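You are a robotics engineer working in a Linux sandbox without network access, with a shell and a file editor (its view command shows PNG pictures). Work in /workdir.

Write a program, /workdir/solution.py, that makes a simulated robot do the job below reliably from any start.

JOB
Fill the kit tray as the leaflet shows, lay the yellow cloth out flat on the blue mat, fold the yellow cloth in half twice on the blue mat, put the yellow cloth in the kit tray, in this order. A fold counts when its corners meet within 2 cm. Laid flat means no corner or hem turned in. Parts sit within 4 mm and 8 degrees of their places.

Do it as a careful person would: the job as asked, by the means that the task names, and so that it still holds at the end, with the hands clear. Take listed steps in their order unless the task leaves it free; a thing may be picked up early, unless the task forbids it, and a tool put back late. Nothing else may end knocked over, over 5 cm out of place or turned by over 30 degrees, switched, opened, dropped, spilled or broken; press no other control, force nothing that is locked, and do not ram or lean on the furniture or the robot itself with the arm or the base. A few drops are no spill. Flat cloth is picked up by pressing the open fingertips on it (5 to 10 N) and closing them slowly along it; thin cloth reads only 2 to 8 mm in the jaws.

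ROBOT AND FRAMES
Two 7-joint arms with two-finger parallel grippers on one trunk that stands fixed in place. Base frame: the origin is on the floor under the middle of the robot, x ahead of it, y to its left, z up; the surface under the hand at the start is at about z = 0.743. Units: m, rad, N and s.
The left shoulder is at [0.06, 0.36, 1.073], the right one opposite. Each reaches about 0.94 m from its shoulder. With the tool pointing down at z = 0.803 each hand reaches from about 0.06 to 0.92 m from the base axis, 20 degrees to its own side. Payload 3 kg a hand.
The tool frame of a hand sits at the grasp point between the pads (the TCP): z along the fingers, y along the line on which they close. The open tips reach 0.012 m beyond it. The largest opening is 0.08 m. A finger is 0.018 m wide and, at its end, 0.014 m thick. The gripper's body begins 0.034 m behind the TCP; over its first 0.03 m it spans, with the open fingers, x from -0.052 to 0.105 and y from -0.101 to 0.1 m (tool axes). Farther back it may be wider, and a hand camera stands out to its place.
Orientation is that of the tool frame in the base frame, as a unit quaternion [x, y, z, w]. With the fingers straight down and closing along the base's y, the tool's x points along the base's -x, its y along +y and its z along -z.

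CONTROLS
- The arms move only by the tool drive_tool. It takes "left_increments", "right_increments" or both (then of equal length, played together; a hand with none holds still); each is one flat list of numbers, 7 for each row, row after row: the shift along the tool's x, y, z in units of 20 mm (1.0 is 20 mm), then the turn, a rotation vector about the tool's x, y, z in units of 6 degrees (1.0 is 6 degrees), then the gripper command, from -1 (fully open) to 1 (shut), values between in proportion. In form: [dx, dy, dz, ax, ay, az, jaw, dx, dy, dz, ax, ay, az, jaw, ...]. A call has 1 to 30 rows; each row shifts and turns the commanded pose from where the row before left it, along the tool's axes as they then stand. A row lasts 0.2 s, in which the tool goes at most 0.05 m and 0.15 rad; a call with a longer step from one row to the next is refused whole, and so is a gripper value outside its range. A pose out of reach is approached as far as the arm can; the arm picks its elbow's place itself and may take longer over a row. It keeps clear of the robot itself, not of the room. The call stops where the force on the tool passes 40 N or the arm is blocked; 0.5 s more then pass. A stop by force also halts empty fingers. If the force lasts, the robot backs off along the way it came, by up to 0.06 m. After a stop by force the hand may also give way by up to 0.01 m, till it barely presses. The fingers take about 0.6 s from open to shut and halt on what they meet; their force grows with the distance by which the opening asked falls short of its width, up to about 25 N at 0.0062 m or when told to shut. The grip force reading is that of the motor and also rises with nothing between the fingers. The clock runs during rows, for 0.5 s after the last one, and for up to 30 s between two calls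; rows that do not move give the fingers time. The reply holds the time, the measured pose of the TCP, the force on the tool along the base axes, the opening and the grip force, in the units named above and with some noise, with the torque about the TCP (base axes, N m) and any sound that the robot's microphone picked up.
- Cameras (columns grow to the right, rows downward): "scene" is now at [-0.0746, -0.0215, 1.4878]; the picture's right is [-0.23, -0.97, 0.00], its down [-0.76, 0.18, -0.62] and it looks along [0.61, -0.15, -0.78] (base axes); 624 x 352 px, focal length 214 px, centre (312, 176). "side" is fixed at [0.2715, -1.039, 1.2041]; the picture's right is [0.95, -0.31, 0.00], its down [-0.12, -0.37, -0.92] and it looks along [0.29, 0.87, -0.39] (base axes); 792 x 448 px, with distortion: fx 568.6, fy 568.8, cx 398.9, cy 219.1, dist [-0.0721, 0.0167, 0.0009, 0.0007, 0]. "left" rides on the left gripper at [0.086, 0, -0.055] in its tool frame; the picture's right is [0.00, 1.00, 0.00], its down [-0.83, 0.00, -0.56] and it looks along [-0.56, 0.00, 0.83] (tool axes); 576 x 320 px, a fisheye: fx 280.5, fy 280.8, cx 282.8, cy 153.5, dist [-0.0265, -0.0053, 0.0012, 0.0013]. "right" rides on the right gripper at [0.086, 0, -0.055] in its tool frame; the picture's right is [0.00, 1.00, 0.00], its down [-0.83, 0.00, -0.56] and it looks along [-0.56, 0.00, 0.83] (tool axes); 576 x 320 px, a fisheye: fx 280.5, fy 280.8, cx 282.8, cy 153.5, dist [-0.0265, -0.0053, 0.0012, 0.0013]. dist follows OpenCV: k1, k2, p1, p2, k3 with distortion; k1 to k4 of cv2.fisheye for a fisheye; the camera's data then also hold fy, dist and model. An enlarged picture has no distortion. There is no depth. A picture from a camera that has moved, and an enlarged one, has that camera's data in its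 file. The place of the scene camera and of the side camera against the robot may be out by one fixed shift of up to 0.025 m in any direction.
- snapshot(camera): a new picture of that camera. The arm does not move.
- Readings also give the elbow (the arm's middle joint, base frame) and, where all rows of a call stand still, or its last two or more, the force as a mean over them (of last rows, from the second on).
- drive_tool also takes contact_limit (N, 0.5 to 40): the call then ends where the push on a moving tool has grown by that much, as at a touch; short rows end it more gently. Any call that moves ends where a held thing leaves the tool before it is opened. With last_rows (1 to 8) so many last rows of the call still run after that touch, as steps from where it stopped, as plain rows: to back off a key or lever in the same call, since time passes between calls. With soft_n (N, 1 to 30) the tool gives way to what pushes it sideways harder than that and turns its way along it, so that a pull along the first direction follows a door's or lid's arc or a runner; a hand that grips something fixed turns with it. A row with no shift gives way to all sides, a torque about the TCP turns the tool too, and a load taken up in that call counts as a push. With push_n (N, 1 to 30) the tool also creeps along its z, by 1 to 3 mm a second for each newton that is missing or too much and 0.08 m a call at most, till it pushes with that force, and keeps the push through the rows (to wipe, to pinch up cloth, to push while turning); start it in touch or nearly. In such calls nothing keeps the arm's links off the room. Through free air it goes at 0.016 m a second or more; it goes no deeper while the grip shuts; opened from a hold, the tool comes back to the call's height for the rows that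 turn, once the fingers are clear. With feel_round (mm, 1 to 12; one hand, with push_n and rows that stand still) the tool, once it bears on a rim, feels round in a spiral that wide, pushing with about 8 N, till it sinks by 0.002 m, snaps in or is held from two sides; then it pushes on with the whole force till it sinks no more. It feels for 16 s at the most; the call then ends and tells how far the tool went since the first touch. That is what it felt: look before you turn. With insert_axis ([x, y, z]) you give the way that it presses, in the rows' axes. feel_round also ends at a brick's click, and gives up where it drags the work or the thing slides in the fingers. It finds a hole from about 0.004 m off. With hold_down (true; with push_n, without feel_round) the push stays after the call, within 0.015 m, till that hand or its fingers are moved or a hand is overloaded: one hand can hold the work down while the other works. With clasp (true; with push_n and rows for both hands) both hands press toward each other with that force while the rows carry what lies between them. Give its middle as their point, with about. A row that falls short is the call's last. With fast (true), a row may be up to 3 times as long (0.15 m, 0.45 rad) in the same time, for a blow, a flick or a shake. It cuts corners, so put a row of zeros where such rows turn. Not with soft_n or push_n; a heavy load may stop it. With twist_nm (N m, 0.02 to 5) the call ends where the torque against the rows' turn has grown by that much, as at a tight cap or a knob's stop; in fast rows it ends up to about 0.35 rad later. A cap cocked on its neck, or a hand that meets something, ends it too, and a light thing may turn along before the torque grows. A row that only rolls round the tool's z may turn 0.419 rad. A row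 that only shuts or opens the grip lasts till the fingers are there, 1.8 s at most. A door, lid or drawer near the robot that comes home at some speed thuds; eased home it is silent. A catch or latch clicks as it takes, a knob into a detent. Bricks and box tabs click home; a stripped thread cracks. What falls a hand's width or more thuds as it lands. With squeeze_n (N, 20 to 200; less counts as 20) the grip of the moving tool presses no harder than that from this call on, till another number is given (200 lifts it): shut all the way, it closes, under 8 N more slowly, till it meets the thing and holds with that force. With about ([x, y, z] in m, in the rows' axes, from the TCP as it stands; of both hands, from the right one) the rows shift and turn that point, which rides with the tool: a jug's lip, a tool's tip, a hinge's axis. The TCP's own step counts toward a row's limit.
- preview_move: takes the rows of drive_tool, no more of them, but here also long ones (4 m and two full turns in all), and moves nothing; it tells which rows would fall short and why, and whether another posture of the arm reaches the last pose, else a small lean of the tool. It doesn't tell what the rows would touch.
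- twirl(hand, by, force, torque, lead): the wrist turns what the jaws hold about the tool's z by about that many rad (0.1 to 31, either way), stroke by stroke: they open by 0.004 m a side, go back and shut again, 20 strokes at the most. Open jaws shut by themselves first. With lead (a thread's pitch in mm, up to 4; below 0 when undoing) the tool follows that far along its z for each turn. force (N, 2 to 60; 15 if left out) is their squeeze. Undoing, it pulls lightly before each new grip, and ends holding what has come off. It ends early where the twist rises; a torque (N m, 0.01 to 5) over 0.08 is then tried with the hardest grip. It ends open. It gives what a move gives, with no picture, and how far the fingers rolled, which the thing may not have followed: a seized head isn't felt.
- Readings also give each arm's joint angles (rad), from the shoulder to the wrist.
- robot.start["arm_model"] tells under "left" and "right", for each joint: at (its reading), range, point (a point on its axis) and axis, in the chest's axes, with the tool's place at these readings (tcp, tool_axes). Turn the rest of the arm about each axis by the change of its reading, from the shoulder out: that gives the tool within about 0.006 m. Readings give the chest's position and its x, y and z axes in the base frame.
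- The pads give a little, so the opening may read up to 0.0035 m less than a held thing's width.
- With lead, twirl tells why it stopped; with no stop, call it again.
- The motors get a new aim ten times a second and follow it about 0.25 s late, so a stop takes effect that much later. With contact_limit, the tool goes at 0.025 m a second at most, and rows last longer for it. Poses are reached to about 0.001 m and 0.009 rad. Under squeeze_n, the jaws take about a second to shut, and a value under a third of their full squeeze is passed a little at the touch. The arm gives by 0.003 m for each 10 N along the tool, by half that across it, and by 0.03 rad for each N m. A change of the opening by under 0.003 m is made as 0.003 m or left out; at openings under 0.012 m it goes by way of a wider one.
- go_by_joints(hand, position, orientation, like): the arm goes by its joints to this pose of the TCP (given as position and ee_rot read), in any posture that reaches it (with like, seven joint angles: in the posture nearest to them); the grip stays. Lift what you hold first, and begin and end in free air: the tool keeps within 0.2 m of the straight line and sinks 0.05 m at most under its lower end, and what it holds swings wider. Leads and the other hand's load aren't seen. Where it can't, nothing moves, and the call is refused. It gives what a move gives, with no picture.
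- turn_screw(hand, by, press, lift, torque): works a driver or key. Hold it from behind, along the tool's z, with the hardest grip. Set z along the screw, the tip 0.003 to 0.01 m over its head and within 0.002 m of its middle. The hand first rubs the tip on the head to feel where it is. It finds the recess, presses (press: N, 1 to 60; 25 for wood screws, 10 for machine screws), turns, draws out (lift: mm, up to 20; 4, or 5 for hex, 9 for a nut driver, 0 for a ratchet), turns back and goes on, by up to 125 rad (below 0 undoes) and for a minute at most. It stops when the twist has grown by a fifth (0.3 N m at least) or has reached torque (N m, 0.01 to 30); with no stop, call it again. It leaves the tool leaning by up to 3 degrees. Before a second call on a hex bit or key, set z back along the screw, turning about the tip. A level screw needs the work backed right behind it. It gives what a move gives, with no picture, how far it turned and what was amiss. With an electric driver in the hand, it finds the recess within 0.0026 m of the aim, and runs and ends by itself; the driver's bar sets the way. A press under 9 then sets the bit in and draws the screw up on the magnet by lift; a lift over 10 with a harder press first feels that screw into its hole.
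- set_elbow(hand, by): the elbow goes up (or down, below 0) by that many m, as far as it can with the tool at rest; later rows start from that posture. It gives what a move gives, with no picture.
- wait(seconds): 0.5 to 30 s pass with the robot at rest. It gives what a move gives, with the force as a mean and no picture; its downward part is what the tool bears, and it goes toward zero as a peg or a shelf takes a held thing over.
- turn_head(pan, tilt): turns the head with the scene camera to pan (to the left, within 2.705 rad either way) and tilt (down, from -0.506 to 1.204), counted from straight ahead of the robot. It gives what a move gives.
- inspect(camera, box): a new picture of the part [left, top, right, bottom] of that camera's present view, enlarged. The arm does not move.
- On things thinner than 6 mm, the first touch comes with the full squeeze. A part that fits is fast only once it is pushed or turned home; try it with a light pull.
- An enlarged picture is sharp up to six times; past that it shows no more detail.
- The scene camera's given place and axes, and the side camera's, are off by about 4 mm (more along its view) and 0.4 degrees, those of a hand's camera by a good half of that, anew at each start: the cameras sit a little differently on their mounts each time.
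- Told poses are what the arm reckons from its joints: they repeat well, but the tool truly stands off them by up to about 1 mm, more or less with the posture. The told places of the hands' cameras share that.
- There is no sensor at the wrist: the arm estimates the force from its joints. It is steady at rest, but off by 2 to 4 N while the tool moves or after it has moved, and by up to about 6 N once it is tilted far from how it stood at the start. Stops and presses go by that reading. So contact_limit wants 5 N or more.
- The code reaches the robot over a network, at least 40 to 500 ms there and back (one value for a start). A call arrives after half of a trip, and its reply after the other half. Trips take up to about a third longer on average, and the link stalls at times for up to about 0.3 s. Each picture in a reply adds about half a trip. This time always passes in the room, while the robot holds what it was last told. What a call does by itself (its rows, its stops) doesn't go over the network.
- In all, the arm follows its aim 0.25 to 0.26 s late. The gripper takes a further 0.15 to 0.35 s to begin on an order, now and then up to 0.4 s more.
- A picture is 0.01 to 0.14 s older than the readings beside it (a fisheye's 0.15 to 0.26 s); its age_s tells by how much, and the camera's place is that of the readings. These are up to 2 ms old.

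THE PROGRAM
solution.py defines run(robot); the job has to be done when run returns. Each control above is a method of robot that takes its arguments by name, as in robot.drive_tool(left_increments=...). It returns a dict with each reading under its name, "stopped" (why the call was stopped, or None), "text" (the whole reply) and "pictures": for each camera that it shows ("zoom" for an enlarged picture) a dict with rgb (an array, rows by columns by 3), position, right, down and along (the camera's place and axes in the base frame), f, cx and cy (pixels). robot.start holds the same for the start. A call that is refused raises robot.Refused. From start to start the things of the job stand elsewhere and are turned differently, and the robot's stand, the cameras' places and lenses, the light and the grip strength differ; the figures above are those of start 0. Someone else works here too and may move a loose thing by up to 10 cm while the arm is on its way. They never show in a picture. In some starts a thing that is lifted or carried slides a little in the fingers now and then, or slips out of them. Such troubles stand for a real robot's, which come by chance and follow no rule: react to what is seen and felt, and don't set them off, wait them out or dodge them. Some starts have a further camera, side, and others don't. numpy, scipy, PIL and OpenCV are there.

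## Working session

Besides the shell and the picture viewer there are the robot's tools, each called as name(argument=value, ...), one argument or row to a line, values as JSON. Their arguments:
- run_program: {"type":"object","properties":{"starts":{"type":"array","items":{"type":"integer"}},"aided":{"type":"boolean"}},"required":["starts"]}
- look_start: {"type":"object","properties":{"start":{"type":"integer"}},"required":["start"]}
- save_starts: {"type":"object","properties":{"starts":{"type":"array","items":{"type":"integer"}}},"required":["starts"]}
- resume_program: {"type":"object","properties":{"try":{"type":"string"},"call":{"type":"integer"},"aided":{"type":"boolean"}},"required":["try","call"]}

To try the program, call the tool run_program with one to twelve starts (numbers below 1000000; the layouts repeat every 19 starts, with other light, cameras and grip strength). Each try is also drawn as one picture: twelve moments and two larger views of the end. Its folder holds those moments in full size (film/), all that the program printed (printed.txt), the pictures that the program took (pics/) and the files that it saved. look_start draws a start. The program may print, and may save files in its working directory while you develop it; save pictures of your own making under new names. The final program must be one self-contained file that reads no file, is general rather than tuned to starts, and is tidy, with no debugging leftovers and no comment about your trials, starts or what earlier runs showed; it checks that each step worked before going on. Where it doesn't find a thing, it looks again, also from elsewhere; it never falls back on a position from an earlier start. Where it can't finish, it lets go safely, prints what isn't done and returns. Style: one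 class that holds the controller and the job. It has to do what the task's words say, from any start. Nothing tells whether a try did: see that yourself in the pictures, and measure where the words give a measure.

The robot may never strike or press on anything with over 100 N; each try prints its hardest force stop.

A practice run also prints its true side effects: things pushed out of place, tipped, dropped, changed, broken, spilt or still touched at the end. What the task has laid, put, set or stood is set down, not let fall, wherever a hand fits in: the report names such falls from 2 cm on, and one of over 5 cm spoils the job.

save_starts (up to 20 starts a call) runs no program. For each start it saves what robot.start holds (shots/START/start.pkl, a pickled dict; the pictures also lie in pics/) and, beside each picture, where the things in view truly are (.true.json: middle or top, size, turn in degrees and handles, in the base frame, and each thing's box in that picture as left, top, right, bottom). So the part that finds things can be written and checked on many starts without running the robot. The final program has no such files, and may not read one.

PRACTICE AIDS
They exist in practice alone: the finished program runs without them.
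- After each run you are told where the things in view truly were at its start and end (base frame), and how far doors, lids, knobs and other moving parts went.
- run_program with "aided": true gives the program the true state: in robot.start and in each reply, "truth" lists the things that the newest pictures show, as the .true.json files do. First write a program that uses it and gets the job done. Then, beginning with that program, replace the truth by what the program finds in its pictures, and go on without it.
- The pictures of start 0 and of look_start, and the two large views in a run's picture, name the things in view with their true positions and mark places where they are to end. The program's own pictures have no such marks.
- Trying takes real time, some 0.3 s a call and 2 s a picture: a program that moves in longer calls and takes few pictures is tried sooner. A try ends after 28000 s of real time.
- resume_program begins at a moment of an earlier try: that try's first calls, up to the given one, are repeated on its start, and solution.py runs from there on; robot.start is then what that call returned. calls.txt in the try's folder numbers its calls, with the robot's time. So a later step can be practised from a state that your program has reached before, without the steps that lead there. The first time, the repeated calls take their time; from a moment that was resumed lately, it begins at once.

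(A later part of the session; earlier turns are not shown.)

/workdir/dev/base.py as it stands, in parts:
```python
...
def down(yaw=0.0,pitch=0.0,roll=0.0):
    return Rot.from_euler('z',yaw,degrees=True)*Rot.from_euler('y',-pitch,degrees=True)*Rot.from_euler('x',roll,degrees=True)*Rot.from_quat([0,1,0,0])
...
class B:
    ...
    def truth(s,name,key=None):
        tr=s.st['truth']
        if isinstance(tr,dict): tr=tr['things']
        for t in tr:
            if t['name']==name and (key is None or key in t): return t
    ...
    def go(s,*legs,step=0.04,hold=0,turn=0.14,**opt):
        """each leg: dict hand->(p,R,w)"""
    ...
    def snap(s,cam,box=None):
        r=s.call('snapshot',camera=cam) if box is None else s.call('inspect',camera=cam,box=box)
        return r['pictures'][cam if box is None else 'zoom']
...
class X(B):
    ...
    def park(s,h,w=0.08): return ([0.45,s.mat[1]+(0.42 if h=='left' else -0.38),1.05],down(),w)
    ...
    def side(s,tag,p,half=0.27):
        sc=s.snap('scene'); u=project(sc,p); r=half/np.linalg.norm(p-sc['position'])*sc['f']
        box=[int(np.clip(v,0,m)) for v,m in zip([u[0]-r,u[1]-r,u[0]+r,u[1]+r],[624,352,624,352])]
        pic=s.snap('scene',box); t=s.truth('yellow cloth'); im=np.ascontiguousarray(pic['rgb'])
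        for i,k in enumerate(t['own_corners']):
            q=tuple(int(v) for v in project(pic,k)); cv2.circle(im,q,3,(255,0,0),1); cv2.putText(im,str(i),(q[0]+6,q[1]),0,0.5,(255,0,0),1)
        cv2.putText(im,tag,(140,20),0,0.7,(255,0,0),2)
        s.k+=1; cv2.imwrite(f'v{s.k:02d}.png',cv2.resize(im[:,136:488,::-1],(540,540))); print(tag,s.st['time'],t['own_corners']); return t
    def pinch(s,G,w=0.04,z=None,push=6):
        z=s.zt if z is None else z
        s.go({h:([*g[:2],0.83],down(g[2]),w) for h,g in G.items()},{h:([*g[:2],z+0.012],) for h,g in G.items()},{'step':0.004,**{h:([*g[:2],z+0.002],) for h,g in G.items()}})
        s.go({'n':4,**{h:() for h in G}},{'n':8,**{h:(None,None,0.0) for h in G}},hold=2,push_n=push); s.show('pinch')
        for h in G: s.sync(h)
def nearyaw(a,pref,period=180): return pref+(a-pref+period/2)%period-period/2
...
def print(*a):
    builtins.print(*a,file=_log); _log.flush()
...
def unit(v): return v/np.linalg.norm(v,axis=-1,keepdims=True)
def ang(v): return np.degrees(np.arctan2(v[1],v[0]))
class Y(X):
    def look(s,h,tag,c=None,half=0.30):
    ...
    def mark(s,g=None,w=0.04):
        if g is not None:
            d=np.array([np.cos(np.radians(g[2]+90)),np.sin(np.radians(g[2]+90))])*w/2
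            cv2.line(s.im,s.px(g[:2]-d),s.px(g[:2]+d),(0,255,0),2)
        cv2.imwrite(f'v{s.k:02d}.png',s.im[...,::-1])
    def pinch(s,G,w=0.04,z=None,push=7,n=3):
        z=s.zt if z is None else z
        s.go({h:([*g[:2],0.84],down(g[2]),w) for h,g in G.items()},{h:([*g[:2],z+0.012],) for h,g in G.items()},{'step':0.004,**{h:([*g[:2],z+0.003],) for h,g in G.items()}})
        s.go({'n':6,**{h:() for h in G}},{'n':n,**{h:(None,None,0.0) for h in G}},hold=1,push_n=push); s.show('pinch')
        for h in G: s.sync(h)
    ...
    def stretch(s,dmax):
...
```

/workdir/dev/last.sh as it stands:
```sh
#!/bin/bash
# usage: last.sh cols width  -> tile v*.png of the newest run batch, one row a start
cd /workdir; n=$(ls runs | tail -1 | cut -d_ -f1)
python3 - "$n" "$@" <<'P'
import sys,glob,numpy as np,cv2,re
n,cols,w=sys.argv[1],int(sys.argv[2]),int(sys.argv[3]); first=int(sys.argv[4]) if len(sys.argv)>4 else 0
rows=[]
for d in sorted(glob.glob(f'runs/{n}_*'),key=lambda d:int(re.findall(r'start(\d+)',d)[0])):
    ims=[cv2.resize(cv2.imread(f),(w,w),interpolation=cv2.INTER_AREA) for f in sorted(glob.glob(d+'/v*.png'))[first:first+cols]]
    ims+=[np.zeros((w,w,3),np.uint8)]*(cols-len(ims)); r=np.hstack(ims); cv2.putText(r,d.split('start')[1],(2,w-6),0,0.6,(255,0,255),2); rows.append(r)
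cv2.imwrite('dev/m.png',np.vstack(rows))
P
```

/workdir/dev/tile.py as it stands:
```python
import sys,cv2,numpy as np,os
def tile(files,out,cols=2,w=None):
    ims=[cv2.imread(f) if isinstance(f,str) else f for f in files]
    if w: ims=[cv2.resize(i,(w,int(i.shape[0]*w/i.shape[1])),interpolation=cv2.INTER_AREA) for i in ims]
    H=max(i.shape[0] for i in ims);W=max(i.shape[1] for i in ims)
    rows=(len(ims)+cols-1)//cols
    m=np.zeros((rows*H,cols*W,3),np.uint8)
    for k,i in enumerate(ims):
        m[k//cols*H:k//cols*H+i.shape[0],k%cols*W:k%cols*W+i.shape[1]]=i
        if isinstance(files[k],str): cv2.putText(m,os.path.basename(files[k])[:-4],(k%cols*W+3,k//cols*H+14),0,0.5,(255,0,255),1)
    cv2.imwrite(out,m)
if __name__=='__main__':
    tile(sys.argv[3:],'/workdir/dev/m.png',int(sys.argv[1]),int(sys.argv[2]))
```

run_program(
  starts=[0,2,3,9,13],
  aided=true,
)

```text
start 0: the program ran to its end; ended at 123 s after 66 calls; force stops 0; side effects: none; picture: runs/005_start0/film.png
truly, at the start (base frame, m): green service fuse middle [0.41, 0.199, 0.765], turned 63.0 degrees; red service fuse middle [0.522, 0.177, 0.765], turned 118.0 degrees; blue service fuse middle [0.424, 0.317, 0.765], turned -141.0 degrees; yellow service fuse middle [0.505, 0.12, 0.765], turned -28.0 degrees; purple tape roll middle [0.525, 0.256, 0.749], turned 45.0 degrees; yellow cloth middle [0.716, 0.13, 0.76], its own corners [[0.717, 0.244, 0.742], [0.683, 0.173, 0.741], [0.669, -0.004, 0.744], [0.754, 0.129, 0.755]], 22% lying open; blue mat top [0.61, -0.12, 0.743], turned -90.0 degrees; kit tray top [0.54, -0.465, 0.744], turned -90.0 degrees; kit tray middle [0.58, -0.465, 0.76], turned -90.0 degrees
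truly, at the end (base frame, m): green service fuse middle [0.41, 0.199, 0.765], turned 63.0 degrees; red service fuse middle [0.522, 0.177, 0.765], turned 118.0 degrees; blue service fuse middle [0.424, 0.317, 0.765], turned -141.0 degrees; yellow service fuse middle [0.505, 0.12, 0.765], turned -28.0 degrees; purple tape roll middle [0.525, 0.256, 0.749], turned 45.0 degrees; yellow cloth middle [0.591, 0.036, 0.749], its own corners [[0.588, -0.014, 0.757], [0.518, -0.141, 0.747], [0.702, -0.048, 0.744], [0.585, 0.198, 0.745]], 55% lying open; blue mat top [0.61, -0.12, 0.743], turned -90.0 degrees; kit tray top [0.54, -0.465, 0.744], turned -90.0 degrees

start 2: the program ran to its end; ended at 110 s after 42 calls; force stops 0; side effects: sk cloth is still touched; picture: runs/005_start2/film.png
truly, at the start (base frame, m): green service fuse middle [0.355, 0.205, 0.765], turned 42.0 degrees; red service fuse middle [0.437, 0.375, 0.765], turned 46.0 degrees; blue service fuse middle [0.3, 0.24, 0.765], turned -159.0 degrees; yellow service fuse middle [0.319, 0.287, 0.765], turned 104.0 degrees; purple tape roll middle [0.479, 0.29, 0.749], turned -55.0 degrees; yellow cloth middle [0.579, 0.257, 0.757], its own corners [[0.622, 0.357, 0.741], [0.572, 0.292, 0.74], [0.484, 0.179, 0.744], [0.62, 0.238, 0.743]], 20% lying open; blue mat top [0.51, -0.02, 0.743], turned -90.0 degrees; kit tray top [0.44, -0.365, 0.744], turned -90.0 degrees
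truly, at the end (base frame, m): green service fuse middle [0.355, 0.205, 0.765], turned 42.0 degrees; red service fuse middle [0.437, 0.375, 0.765], turned 46.0 degrees; blue service fuse middle [0.3, 0.24, 0.765], turned -159.0 degrees; yellow service fuse middle [0.319, 0.287, 0.765], turned 104.0 degrees; purple tape roll middle [0.478, 0.292, 0.749], turned -54.0 degrees; yellow cloth middle [0.449, 0.026, 0.747], its own corners [[0.413, -0.085, 0.744], [0.595, 0.039, 0.744], [0.389, 0.137, 0.766], [0.52, 0.04, 0.752]], 47% lying open; blue mat top [0.51, -0.02, 0.743], turned -90.0 degrees; kit tray top [0.44, -0.365, 0.744], turned -90.0 degrees

start 3: the program ran to its end; ended at 118 s after 47 calls; force stops 0; side effects: sk cloth is still touched; picture: runs/005_start3/film.png
truly, at the start (base frame, m): green service fuse middle [0.536, 0.388, 0.765], turned -107.0 degrees; red service fuse middle [0.542, 0.439, 0.765], turned 121.0 degrees; blue service fuse middle [0.452, 0.457, 0.765], turned 46.0 degrees; yellow service fuse middle [0.427, 0.223, 0.765], turned 49.0 degrees; purple tape roll middle [0.519, 0.29, 0.749], turned 51.0 degrees; yellow cloth middle [0.706, 0.253, 0.758], its own corners [[0.742, 0.346, 0.741], [0.7, 0.27, 0.741], [0.62, 0.17, 0.744], [0.647, 0.289, 0.741]], 24% lying open; blue mat top [0.61, -0.02, 0.743], turned -90.0 degrees; kit tray top [0.54, -0.365, 0.744], turned -90.0 degrees; kit tray middle [0.58, -0.365, 0.76], turned -90.0 degrees
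truly, at the end (base frame, m): green service fuse middle [0.536, 0.388, 0.765], turned -107.0 degrees; red service fuse middle [0.542, 0.439, 0.765], turned 121.0 degrees; blue service fuse middle [0.452, 0.457, 0.765], turned 46.0 degrees; yellow service fuse middle [0.427, 0.223, 0.765], turned 49.0 degrees; purple tape roll middle [0.519, 0.29, 0.749], turned 51.0 degrees; yellow cloth middle [0.547, 0.019, 0.752], its own corners [[0.559, -0.105, 0.768], [0.669, 0.006, 0.744], [0.51, 0.133, 0.766], [0.629, -0.009, 0.752]], 33% lying open; blue mat top [0.61, -0.02, 0.743], turned -90.0 degrees; kit tray top [0.54, -0.365, 0.744], turned -90.0 degrees

start 9: the program ran to its end; ended at 122 s after 46 calls; force stops 0; side effects: sk cloth is still touched; picture: runs/005_start9/film.png
truly, at the start (base frame, m): green service fuse middle [0.479, 0.261, 0.765], turned -166.0 degrees; red service fuse middle [0.541, 0.485, 0.765], turned -65.0 degrees; blue service fuse middle [0.476, 0.374, 0.765], turned -56.0 degrees; yellow service fuse middle [0.426, 0.331, 0.765], turned 90.0 degrees; purple tape roll middle [0.379, 0.45, 0.749], turned 112.0 degrees; yellow cloth middle [0.679, 0.313, 0.76], its own corners [[0.693, 0.427, 0.741], [0.664, 0.343, 0.741], [0.627, 0.194, 0.744], [0.613, 0.242, 0.741]], 22% lying open; blue mat top [0.56, 0.03, 0.743], turned -90.0 degrees; kit tray top [0.49, -0.315, 0.744], turned -90.0 degrees; kit tray middle [0.53, -0.315, 0.76], turned -90.0 degrees
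truly, at the end (base frame, m): green service fuse middle [0.479, 0.261, 0.765], turned -166.0 degrees; red service fuse middle [0.541, 0.485, 0.765], turned -65.0 degrees; blue service fuse middle [0.476, 0.374, 0.765], turned -56.0 degrees; yellow service fuse middle [0.426, 0.331, 0.765], turned 90.0 degrees; purple tape roll middle [0.379, 0.45, 0.749], turned 112.0 degrees; yellow cloth middle [0.506, 0.076, 0.746], its own corners [[0.488, -0.131, 0.744], [0.65, 0.113, 0.744], [0.464, 0.206, 0.776], [0.603, 0.05, 0.744]], 53% lying open; blue mat top [0.56, 0.03, 0.743], turned -90.0 degrees; kit tray top [0.49, -0.315, 0.744], turned -90.0 degrees

start 13: the program ran to its end; ended at 106 s after 42 calls; force stops 0; side effects: sk cloth is still touched; picture: runs/005_start13/film.png
truly, at the start (base frame, m): green service fuse middle [0.515, 0.286, 0.765], turned -145.0 degrees; red service fuse middle [0.492, 0.34, 0.765], turned 35.0 degrees; blue service fuse middle [0.385, 0.276, 0.765], turned 121.0 degrees; yellow service fuse middle [0.453, 0.168, 0.765], turned 53.0 degrees; purple tape roll middle [0.441, 0.429, 0.749], turned -129.0 degrees; yellow cloth middle [0.649, 0.293, 0.757], its own corners [[0.666, 0.39, 0.741], [0.646, 0.3, 0.741], [0.603, 0.157, 0.741], [0.578, 0.321, 0.742]], 26% lying open; blue mat top [0.56, -0.07, 0.743], turned -90.0 degrees; kit tray top [0.49, -0.415, 0.744], turned -90.0 degrees; kit tray middle [0.53, -0.415, 0.76], turned -90.0 degrees
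truly, at the end (base frame, m): green service fuse middle [0.515, 0.286, 0.765], turned -145.0 degrees; red service fuse middle [0.492, 0.34, 0.765], turned 35.0 degrees; blue service fuse middle [0.385, 0.276, 0.765], turned 121.0 degrees; yellow service fuse middle [0.453, 0.168, 0.765], turned 53.0 degrees; purple tape roll middle [0.441, 0.429, 0.749], turned -129.0 degrees; yellow cloth middle [0.461, -0.037, 0.749], its own corners [[0.423, -0.136, 0.745], [0.482, -0.078, 0.744], [0.441, 0.074, 0.761], [0.621, -0.034, 0.744]], 49% lying open; blue mat top [0.56, -0.07, 0.743], turned -90.0 degrees; kit tray top [0.49, -0.415, 0.744], turned -90.0 degrees
```

```bash
cd /workdir; dev/last.sh 8 250; for d in runs/005*; do echo $d; grep -v "^hang1\|^lay1\|^up\|^grab" $d/log.txt | cut -c1-170; done
```

```text
runs/005_start0
pinch t 40.3 stop None l: [0.5296, -0.1149, 0.7565] F[0.2, -1.9, 8.0] w0.0 g19.5 r: [0.4502, -0.5001, 1.05] F[0.7, -0.6, 0.6] w0.08 g0.2
hang2 45.5 [[0.588, -0.014, 0.757], [0.518, -0.141, 0.747], [0.702, -0.048, 0.744], [0.585, 0.198, 0.745]]
shaken 56.7 [[0.588, -0.014, 0.757], [0.518, -0.141, 0.747], [0.702, -0.048, 0.744], [0.585, 0.198, 0.745]]
lay2 60.1 [[0.588, -0.014, 0.757], [0.518, -0.141, 0.747], [0.702, -0.048, 0.744], [0.585, 0.198, 0.745]] 0.55 0.769
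pinch t 64.5 stop None l: [0.5779, -0.1201, 1.234] F[1.5, -1.5, -0.7] w0.0 g19.5 r: [0.5259, -0.2273, 1.0952] F[0.5, -1.7, 2.2] w0.0 g19.6
STOP stopped in row 2 (left hand): the arm was blocked (arm near the other arm); the commanded pose is now the measured one
stretch 0.1164 0.6 0.0 0.0
stretch 0.1267 0.7 0.0 0.0
stretch 0.1366 0.5 0.0 0.0
stretch 0.1465 -0.4 0.0 0.0
stretch 0.1571 0.5 0.0 0.0
stretch 0.1666 0.1 0.0 0.0
stretch 0.1761 0.1 0.0 0.0
stretch 0.1862 0.4 0.0 0.0
stretch 0.1968 0.4 0.0 0.0
stretch 0.2065 0.3 0.0 0.0
stretch 0.2172 -0.2 0.0 0.0
stretch 0.2269 0.9 0.0 0.0
stretch 0.2372 -1.2 0.0 0.0
stretch 0.2468 -0.2 0.0 0.0
stretch 0.2568 2.1 0.0 0.0
stretch 0.2667 1.1 0.0 0.0
stretch 0.2769 0.0 0.0 0.0
stretch 0.2869 0.2 0.0 0.0
stretch 0.297 0.2 0.0 0.0
stretch 0.3071 0.2 0.0 0.0
stretch 0.3173 0.8 0.0 0.0
stretch 0.3269 0.6 0.0 0.0
stretch 0.3371 1.0 0.0 0.0
stretch 0.3473 0.7 0.0 0.0
stretch 0.3577 0.6 0.0 0.0
stretch 0.3674 0.5 0.0 0.0
stretch 0.3774 0.8 0.0 0.0
stretch 0.388 1.1 0.0 0.0
stretch 0.397 0.2 0.0 0.0
stretch 0.4075 0.3 0.0 0.0
stretch 0.4174 0.9 0.0 0.0
stretch 0.4272 1.2 0.0 0.0
taut 107.2 [[0.588, -0.014, 0.757], [0.518, -0.141, 0.747], [0.702, -0.048, 0.744], [0.585, 0.198, 0.745]]
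shaken 113.2 [[0.588, -0.014, 0.757], [0.518, -0.141, 0.747], [0.702, -0.048, 0.744], [0.585, 0.198, 0.745]]
lay3 122.9 [[0.588, -0.014, 0.757], [0.518, -0.141, 0.747], [0.702, -0.048, 0.744], [0.585, 0.198, 0.745]] 0.55 0.769
real 197.97817182540894
runs/005_start13
pinch t 41.1 stop None l: [0.5348, -0.0369, 0.7571] F[-0.4, 0.6, 7.2] w0.002 g36.7 r: [0.4496, -0.4497, 1.0504] F[-0.7, -0.6, -1.4] w0.0801 g0.1
hang2 46.1 [[0.542, -0.066, 0.866], [0.476, 0.017, 0.996], [0.533, -0.093, 1.23], [0.486, 0.016, 1.014]]
shaken 50.9 [[0.513, -0.019, 0.863], [0.457, -0.024, 0.986], [0.533, -0.093, 1.229], [0.594, -0.058, 0.99]]
lay2 60.9 [[0.612, -0.025, 0.744], [0.467, 0.01, 0.744], [0.56, 0.178, 0.771], [0.586, 0.066, 0.744]] 0.37 0.778
pinch t 73.4 stop None l: [0.5584, 0.201, 0.7774] F[-0.4, 0.8, 0.3] w0.002 g37.3 r: [0.6113, -0.025, 0.7578] F[-2.4, -0.2, 6.6] w0.0064 g16.3
stretch 0.2031 0.4 0.002 0.0022
stretch 0.2132 1.0 0.002 0.0022
stretch 0.2229 1.8 0.002 0.0022
stretch 0.2328 1.2 0.002 0.0022
stretch 0.2428 1.8 0.002 0.0022
stretch 0.2524 3.6 0.002 0.0022
stretch 0.2605 3.5 0.002 0.0022
stretch 0.269 5.9 0.002 0.0022
taut 90.2 [[0.599, -0.16, 1.066], [0.573, -0.081, 1.015], [0.612, 0.081, 1.09], [0.604, -0.007, 0.891]]
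shaken 95.1 [[0.599, -0.152, 1.066], [0.57, -0.092, 0.997], [0.612, 0.074, 1.091], [0.625, -0.006, 0.88]]
lay3 105.2 [[0.423, -0.136, 0.745], [0.482, -0.078, 0.744], [0.441, 0.074, 0.761], [0.621, -0.034, 0.744]] 0.49 0.773
real 362.20743203163147
runs/005_start2
pinch t 42.0 stop None l: [0.5469, 0.0332, 0.757] F[-0.5, 0.7, 7.0] w0.0021 g32.8 r: [0.4492, -0.4008, 1.0492] F[0.3, -0.7, -0.4] w0.08 g0.0
hang2 47.0 [[0.53, -0.043, 0.896], [0.479, -0.025, 0.992], [0.475, -0.035, 1.236], [0.456, 0.095, 1.015]]
shaken 51.4 [[0.545, -0.038, 0.899], [0.472, -0.027, 0.992], [0.475, -0.036, 1.236], [0.436, 0.066, 0.997]]
lay2 61.3 [[0.549, -0.026, 0.772], [0.429, 0.093, 0.759], [0.504, 0.232, 0.775], [0.485, 0.118, 0.744]] 0.41 0.778
pinch t 76.2 stop None l: [0.5088, 0.2523, 0.7759] F[1.6, -1.0, -0.2] w0.0021 g33.1 r: [0.5929, 0.0244, 0.7568] F[0.6, -0.9, 6.8] w0.0042 g3.3
stretch 0.2168 1.4 0.0021 0.0016
stretch 0.2269 1.3 0.0021 0.0016
stretch 0.2367 0.8 0.0021 0.0016
stretch 0.2469 1.4 0.0021 0.0016
stretch 0.2562 1.7 0.0021 0.0016
stretch 0.266 1.8 0.0021 0.0016
stretch 0.2766 3.0 0.0021 0.0016
stretch 0.2859 4.6 0.0021 0.0016
taut 92.5 [[0.519, -0.141, 1.052], [0.555, 0.034, 0.898], [0.555, 0.144, 1.096], [0.615, 0.01, 0.957]]
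shaken 97.2 [[0.518, -0.139, 1.055], [0.554, 0.04, 0.886], [0.555, 0.138, 1.096], [0.619, 0.012, 0.951]]
lay3 109.1 [[0.413, -0.085, 0.744], [0.595, 0.039, 0.744], [0.389, 0.137, 0.766], [0.52, 0.04, 0.752]] 0.47 0.768
real 371.7330160140991
runs/005_start3
pinch t 53.9 stop None l: [0.5918, 0.0537, 0.7572] F[-0.3, -0.3, 7.1] w0.0032 g6.9 r: [0.4496, -0.4007, 1.0506] F[0.4, 2.0, 1.4] w0.08 g0.0
hang2 58.8 [[0.592, 0.019, 0.972], [0.522, -0.017, 1.171], [0.574, -0.042, 1.235], [0.549, -0.023, 1.015]]
shaken 63.2 [[0.595, 0.018, 0.972], [0.531, -0.01, 1.159], [0.573, -0.041, 1.235], [0.542, -0.022, 1.015]]
lay2 73.0 [[0.619, 0.032, 0.744], [0.542, 0.223, 0.765], [0.602, 0.23, 0.777], [0.578, 0.077, 0.753]] 0.25 0.779
pinch t 81.2 stop None l: [0.6081, 0.2503, 0.7787] F[-0.8, 1.1, 0.5] w0.0024 g4.4 r: [0.5721, 0.0643, 0.7602] F[3.5, 3.2, 9.3] w0.0028 g14.2
stretch 0.1617 2.8 0.0024 0.0028
stretch 0.1724 2.2 0.0024 0.0028
stretch 0.1823 2.6 0.0024 0.0028
stretch 0.1923 3.8 0.0024 0.0028
stretch 0.203 2.7 0.0024 0.0028
stretch 0.2131 3.1 0.0024 0.0028
stretch 0.2228 2.2 0.0024 0.0028
stretch 0.2325 1.9 0.0024 0.0028
stretch 0.2428 2.6 0.0024 0.0028
stretch 0.2524 2.3 0.0024 0.0028
stretch 0.2629 2.3 0.0024 0.0028
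stretch 0.2726 3.6 0.0024 0.0028
stretch 0.2825 4.8 0.0028 0.0028
taut 104.2 [[0.695, -0.136, 1.095], [0.617, 0.022, 0.926], [0.652, 0.139, 1.096], [0.659, -0.005, 0.965]]
shaken 108.6 [[0.695, -0.128, 1.096], [0.626, 0.015, 0.907], [0.652, 0.132, 1.096], [0.665, -0.008, 0.953]]
lay3 117.6 [[0.559, -0.105, 0.768], [0.669, 0.006, 0.744], [0.51, 0.133, 0.766], [0.629, -0.009, 0.752]] 0.33 0.786
real 399.8934621810913
runs/005_start9
pinch t 47.0 stop None l: [0.5432, 0.069, 0.7569] F[-0.2, -0.6, 6.9] w0.0022 g25.7 r: [0.4492, -0.3502, 1.0492] F[-0.1, -1.2, -1.5] w0.08 g0.1
hang2 52.1 [[0.499, 0.051, 0.867], [0.497, 0.031, 0.994], [0.535, 0.012, 1.246], [0.551, 0.032, 0.991]]
shaken 57.2 [[0.497, 0.035, 0.857], [0.509, 0.02, 0.989], [0.536, 0.012, 1.246], [0.558, 0.029, 0.98]]
lay2 68.1 [[0.602, -0.022, 0.758], [0.561, 0.127, 0.75], [0.563, 0.279, 0.786], [0.546, 0.171, 0.744]] 0.28 0.786
pinch t 81.0 stop None l: [0.5597, 0.2994, 0.7766] F[0.8, -0.6, 1.4] w0.0022 g25.7 r: [0.5625, 0.0458, 0.7571] F[-1.1, -0.2, 6.9] w0.0035 g3.5
stretch 0.2229 -0.4 0.0022 0.002
stretch 0.234 -0.9 0.0022 0.002
stretch 0.2441 0.2 0.0022 0.002
stretch 0.2535 0.0 0.0022 0.002
stretch 0.2628 0.1 0.0022 0.002
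stretch 0.2729 1.2 0.0022 0.002
stretch 0.2822 0.8 0.0022 0.002
stretch 0.2928 1.9 0.0022 0.002
stretch 0.3027 2.4 0.0022 0.002
stretch 0.3128 2.4 0.0022 0.002
stretch 0.3207 3.9 0.0022 0.002
stretch 0.3296 5.5 0.0022 0.002
taut 105.5 [[0.57, -0.117, 1.033], [0.641, 0.094, 0.917], [0.616, 0.216, 1.105], [0.62, 0.053, 0.958]]
shaken 111.1 [[0.574, -0.111, 1.031], [0.636, 0.1, 0.9], [0.616, 0.207, 1.106], [0.619, 0.051, 0.942]]
lay3 121.2 [[0.488, -0.131, 0.744], [0.65, 0.113, 0.744], [0.464, 0.206, 0.776], [0.603, 0.05, 0.744]] 0.53 0.776
real 389.7366781234741
```

View /workdir/dev/m.png

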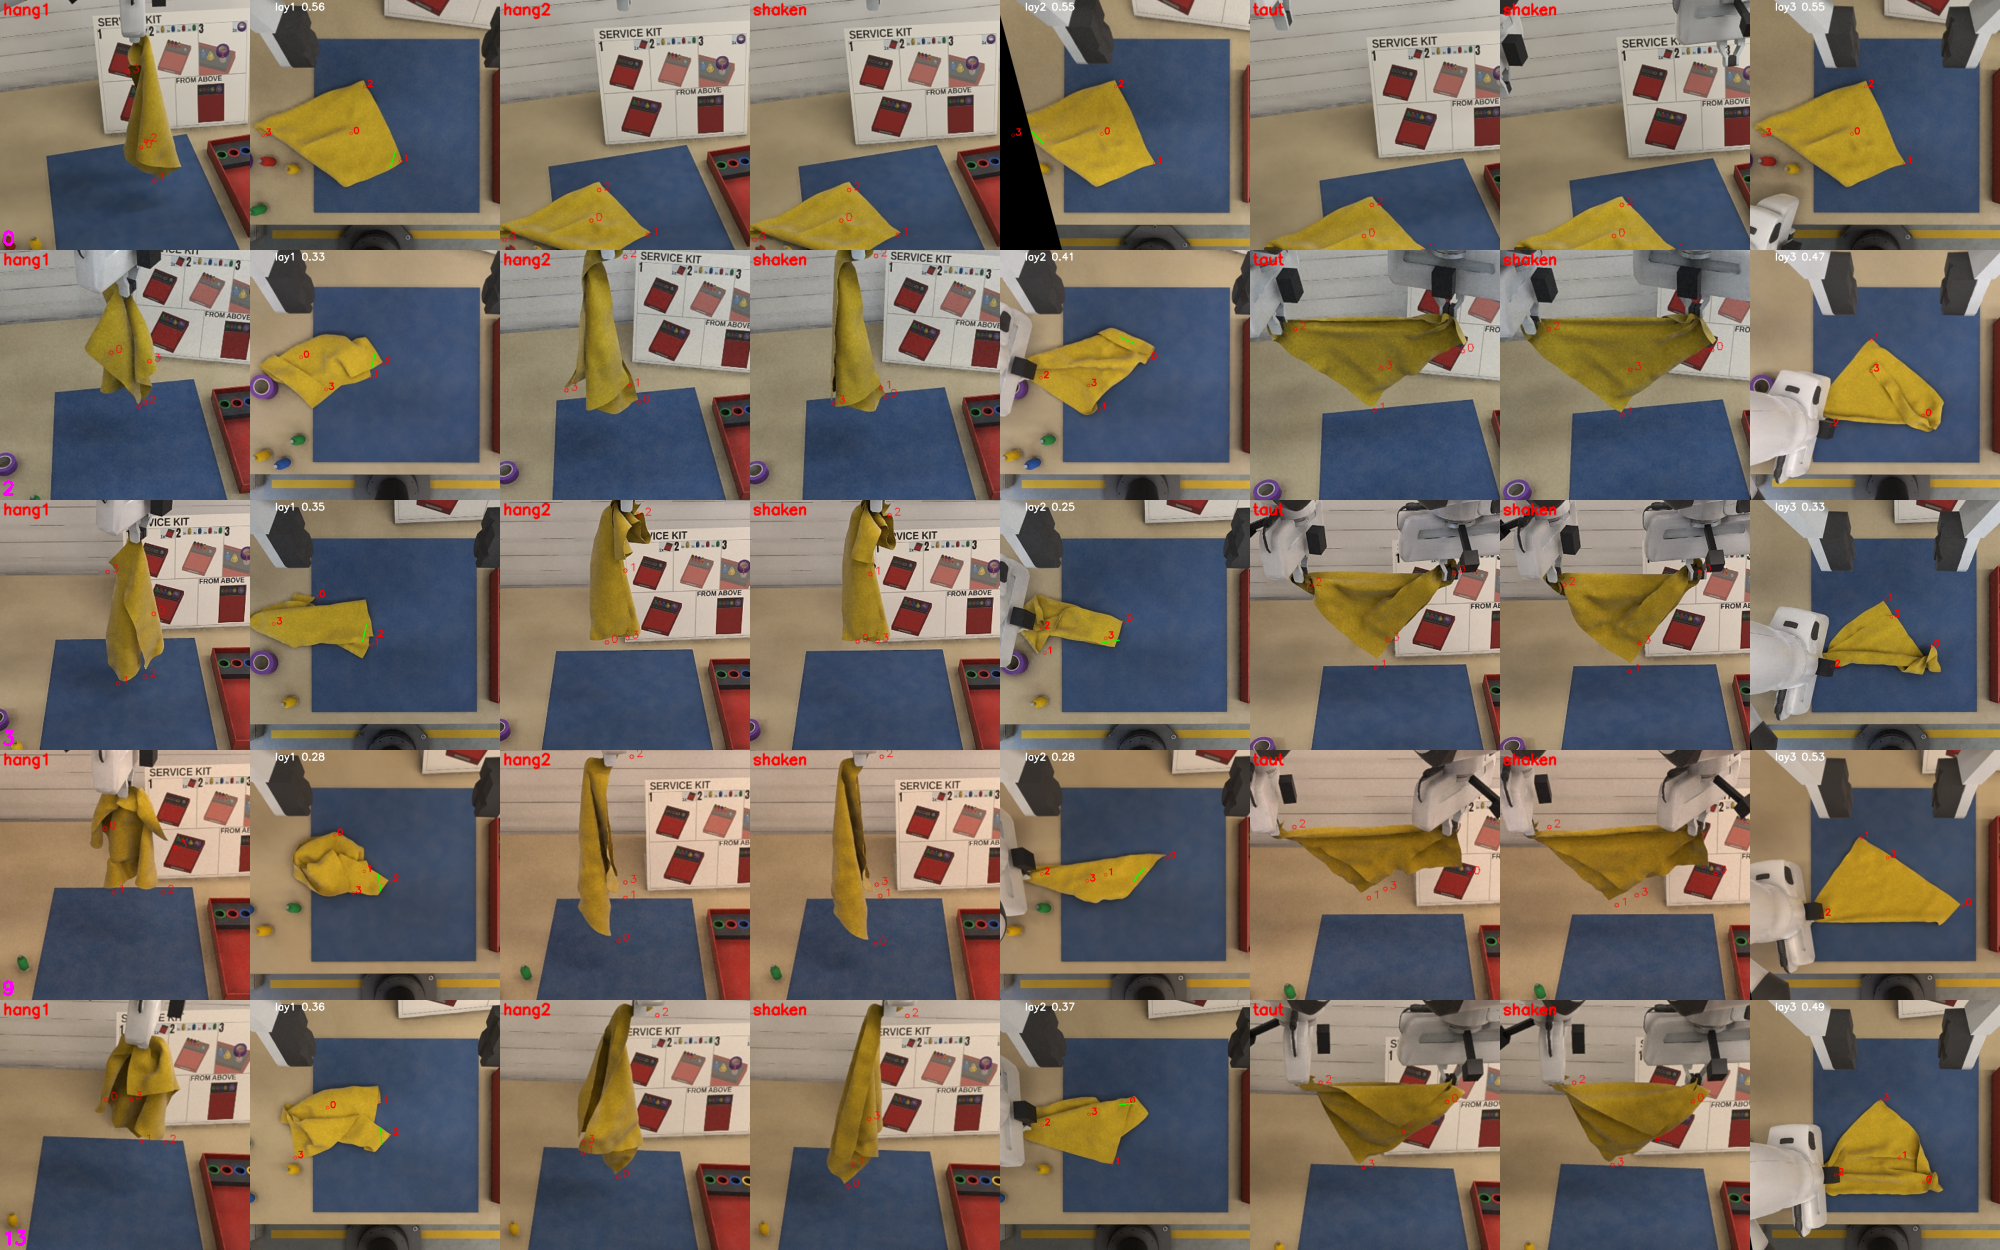

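```bash
cd /workdir/runs; python3 ../dev/tile.py 3 600 005_start9/v08.png 005_start13/v08.png 005_start0/v02.png 005_start13/v07.png 005_start2/v07.png 005_start2/v08.png
```

```text
(no output)
```

View /workdir/dev/m.png

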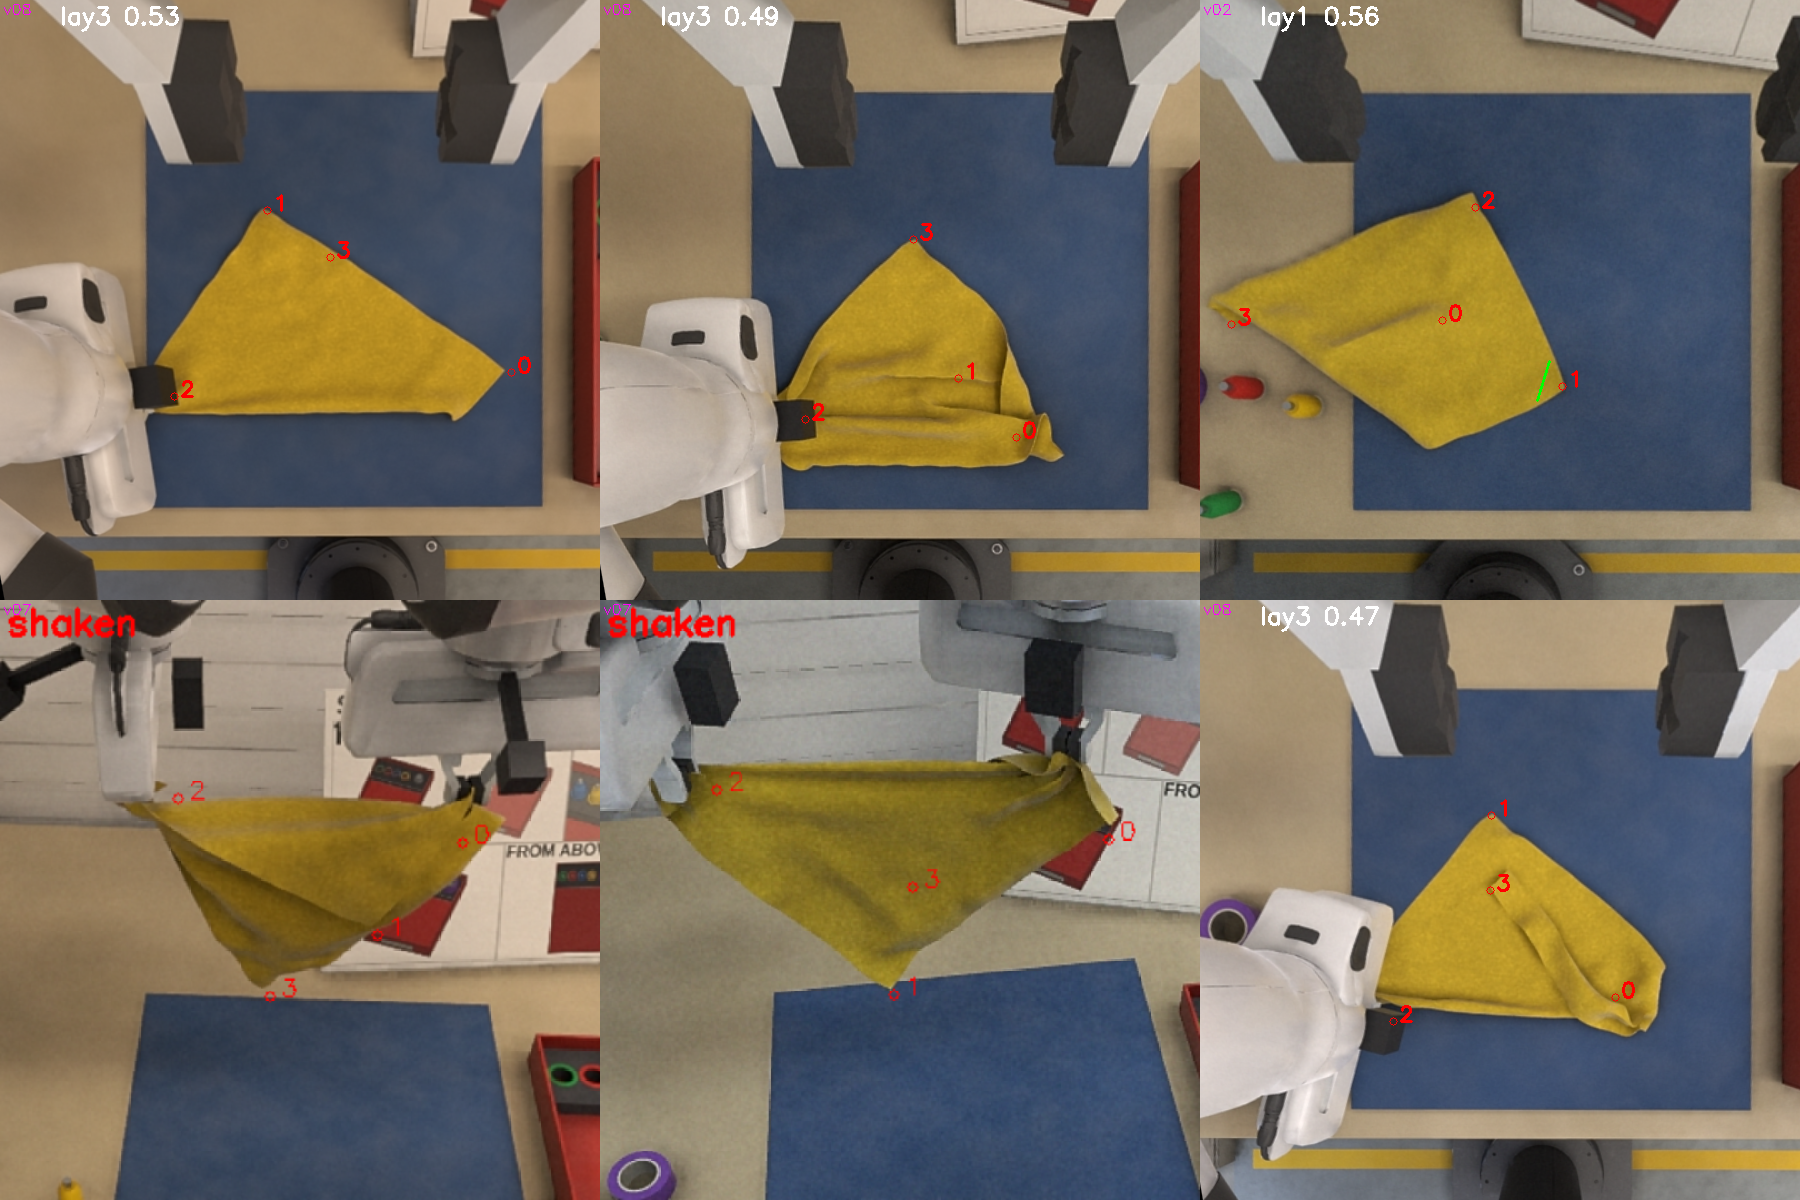

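```bash
cd /workdir; tail -2 runs/005_start9/calls.txt; cat >> dev/base.py <<'E'
def yaw_of(R): 
    x=R.apply([-1,0,0]); return ang(x)
def inner(k,i,j):
    "unit vectors at corner i: toward corner j, and inward across that hem"
    u=unit((k[j]-k[i])[:2]); n=np.array([-u[1],u[0]])
    return u,n*np.sign(n@(k.mean(0)-k[i])[:2])
E
cat > dev/e4.py <<'E'
def run(robot):
    b=Y(robot); t0=time.time(); m=b.mat; y=m[1]+0.03
    k=np.array(b.truth('yellow cloth')['own_corners']); u=unit((k[2]-k[1])[:2]); n=unit((k[0]-k[1])[:2])
    g=np.r_[k[1,:2]+u*0.015+n*0.012,nearyaw(ang(u),90)]
    b.pinch({'right':g},w=0.035); d=0.2
    two=lambda x,z:{'left':([x,y+d/2,z],),'right':([x,y-d/2,z],)}
    x=m[0]+0.05
    b.go({'left':([x,y+d/2,1.1],down(-90)),'right':([x,y-d/2,1.1],down(90))},hold=2,step=0.03)
    d=b.stretch(0.30)-0.012; b.go(two(x,1.1)); t=b.side('taut',np.array([x,y,0.97]))
    b.go(two(m[0]+0.15,1.04),two(m[0]-0.08,0.80),two(m[0]-0.13,0.762),{'right':(None,None,0.035),'left':(None,None,0.035),'n':1},two(m[0]-0.13,0.9),{'left':b.park('left')},step=0.03)
    t,P=b.look('right','lay4',c=m)
    k=np.array(t['own_corners']); G={}
    for h,i,j in (('left',3,0),('right',0,3)):
        u,n=inner(k,i,j); G[h]=np.r_[k[i,:2]+u*0.015+n*0.012,nearyaw(ang(u),-90 if h=='left' else 90)]; b.mark(G[h],0.035)
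    b.pinch(G,w=0.035); d=np.linalg.norm(G['left'][:2]-G['right'][:2])-0.01
    b.go({'left':([x,y+d/2,1.1],down(-90)),'right':([x,y-d/2,1.1],down(90))},hold=2,step=0.03)
    d=b.stretch(0.30)-0.012; b.go(two(x,1.1)); t=b.side('taut',np.array([x,y,0.97]))
    b.snap('left',[170,120,400,320]); b.snap('right',[170,120,400,320])
    b.go(two(m[0]+0.15,1.04),two(m[0]-0.08,0.80),two(m[0]-0.13,0.762),{'right':(None,None,0.035),'left':(None,None,0.035),'n':1},two(m[0]-0.13,0.9),{'left':b.park('left')},step=0.03)
    t,P=b.look('right','lay5',c=m)
    print('real',time.time()-t0)
E
cat dev/base.py dev/e4.py > solution.py
```

```text
45 121.2 s drive_tool
46 121.6 s inspect
```

resume_program(
  try="005_start9",
  call=46,
  aided=true,
)

```text
start 9: the program ran to its end; ended at 209 s after 32 calls; force stops 0; side effects: none; picture: runs/006_start9/film.png
truly, at the start (base frame, m): green service fuse middle [0.479, 0.261, 0.765], turned -166.0 degrees; red service fuse middle [0.541, 0.485, 0.765], turned -65.0 degrees; blue service fuse middle [0.476, 0.374, 0.765], turned -56.0 degrees; yellow service fuse middle [0.426, 0.331, 0.765], turned 90.0 degrees; purple tape roll middle [0.379, 0.45, 0.749], turned 112.0 degrees; yellow cloth middle [0.679, 0.313, 0.76], its own corners [[0.693, 0.427, 0.741], [0.664, 0.343, 0.741], [0.627, 0.194, 0.744], [0.613, 0.242, 0.741]], 22% lying open; blue mat top [0.56, 0.03, 0.743], turned -90.0 degrees; kit tray top [0.49, -0.315, 0.744], turned -90.0 degrees; kit tray middle [0.53, -0.315, 0.76], turned -90.0 degrees
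truly, at the end (base frame, m): green service fuse middle [0.479, 0.261, 0.765], turned -166.0 degrees; red service fuse middle [0.541, 0.485, 0.765], turned -65.0 degrees; blue service fuse middle [0.476, 0.374, 0.765], turned -56.0 degrees; yellow service fuse middle [0.426, 0.331, 0.765], turned 90.0 degrees; purple tape roll middle [0.379, 0.45, 0.749], turned 112.0 degrees; yellow cloth middle [0.547, 0.071, 0.745], its own corners [[0.409, -0.078, 0.754], [0.687, -0.073, 0.744], [0.693, 0.218, 0.746], [0.403, 0.202, 0.744]], 91% lying open; blue mat top [0.56, 0.03, 0.743], turned -90.0 degrees; kit tray top [0.49, -0.315, 0.744], turned -90.0 degrees
```

```bash
cd /workdir; d=runs/$(ls runs | tail -1); echo $d; cut -c1-190 $d/log.txt; python3 dev/tile.py 3 500 $d/v*.png $(ls $d/pics/*zoom.png | tail -3 | head -2)
```

```text
runs/006_start9
pinch t 136.6 stop None l: [0.4605, 0.2267, 0.7677] F[-0.1, 1.9, 1.3] w0.0022 g25.8 r: [0.6308, 0.1107, 0.7564] F[-0.1, -1.8, 7.5] w0.0022 g5.0
stretch 0.2112 1.0 0.0022 0.0022
stretch 0.2215 1.5 0.0022 0.0022
stretch 0.2314 1.8 0.0022 0.0022
stretch 0.2392 3.0 0.0022 0.0022
stretch 0.2463 7.3 0.0022 0.0022
taut 151.2 [[0.613, -0.068, 0.813], [0.61, -0.075, 1.082], [0.61, 0.155, 1.109], [0.634, 0.205, 0.84]]
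lay4 166.5 [[0.696, -0.071, 0.747], [0.421, -0.073, 0.758], [0.409, 0.184, 0.783], [0.675, 0.215, 0.748]] 0.9 0.783
pinch t 180.1 stop None l: [0.6645, 0.1977, 0.7612] F[0.4, 0.6, 7.0] w0.0018 g26.1 r: [0.6818, -0.0577, 0.7564] F[0.7, -0.4, 8.7] w0.0025 g4.7
stretch 0.2579 -0.1 0.0018 0.0022
stretch 0.2659 3.2 0.0018 0.0022
stretch 0.2729 5.0 0.0018 0.0022
taut 191.6 [[0.609, -0.081, 1.094], [0.591, -0.07, 0.826], [0.58, 0.204, 0.818], [0.611, 0.203, 1.104]]
lay5 207.7 [[0.409, -0.078, 0.754], [0.687, -0.073, 0.744], [0.693, 0.218, 0.746], [0.403, 0.202, 0.744]] 0.91 0.758
real 130.5216407775879
```

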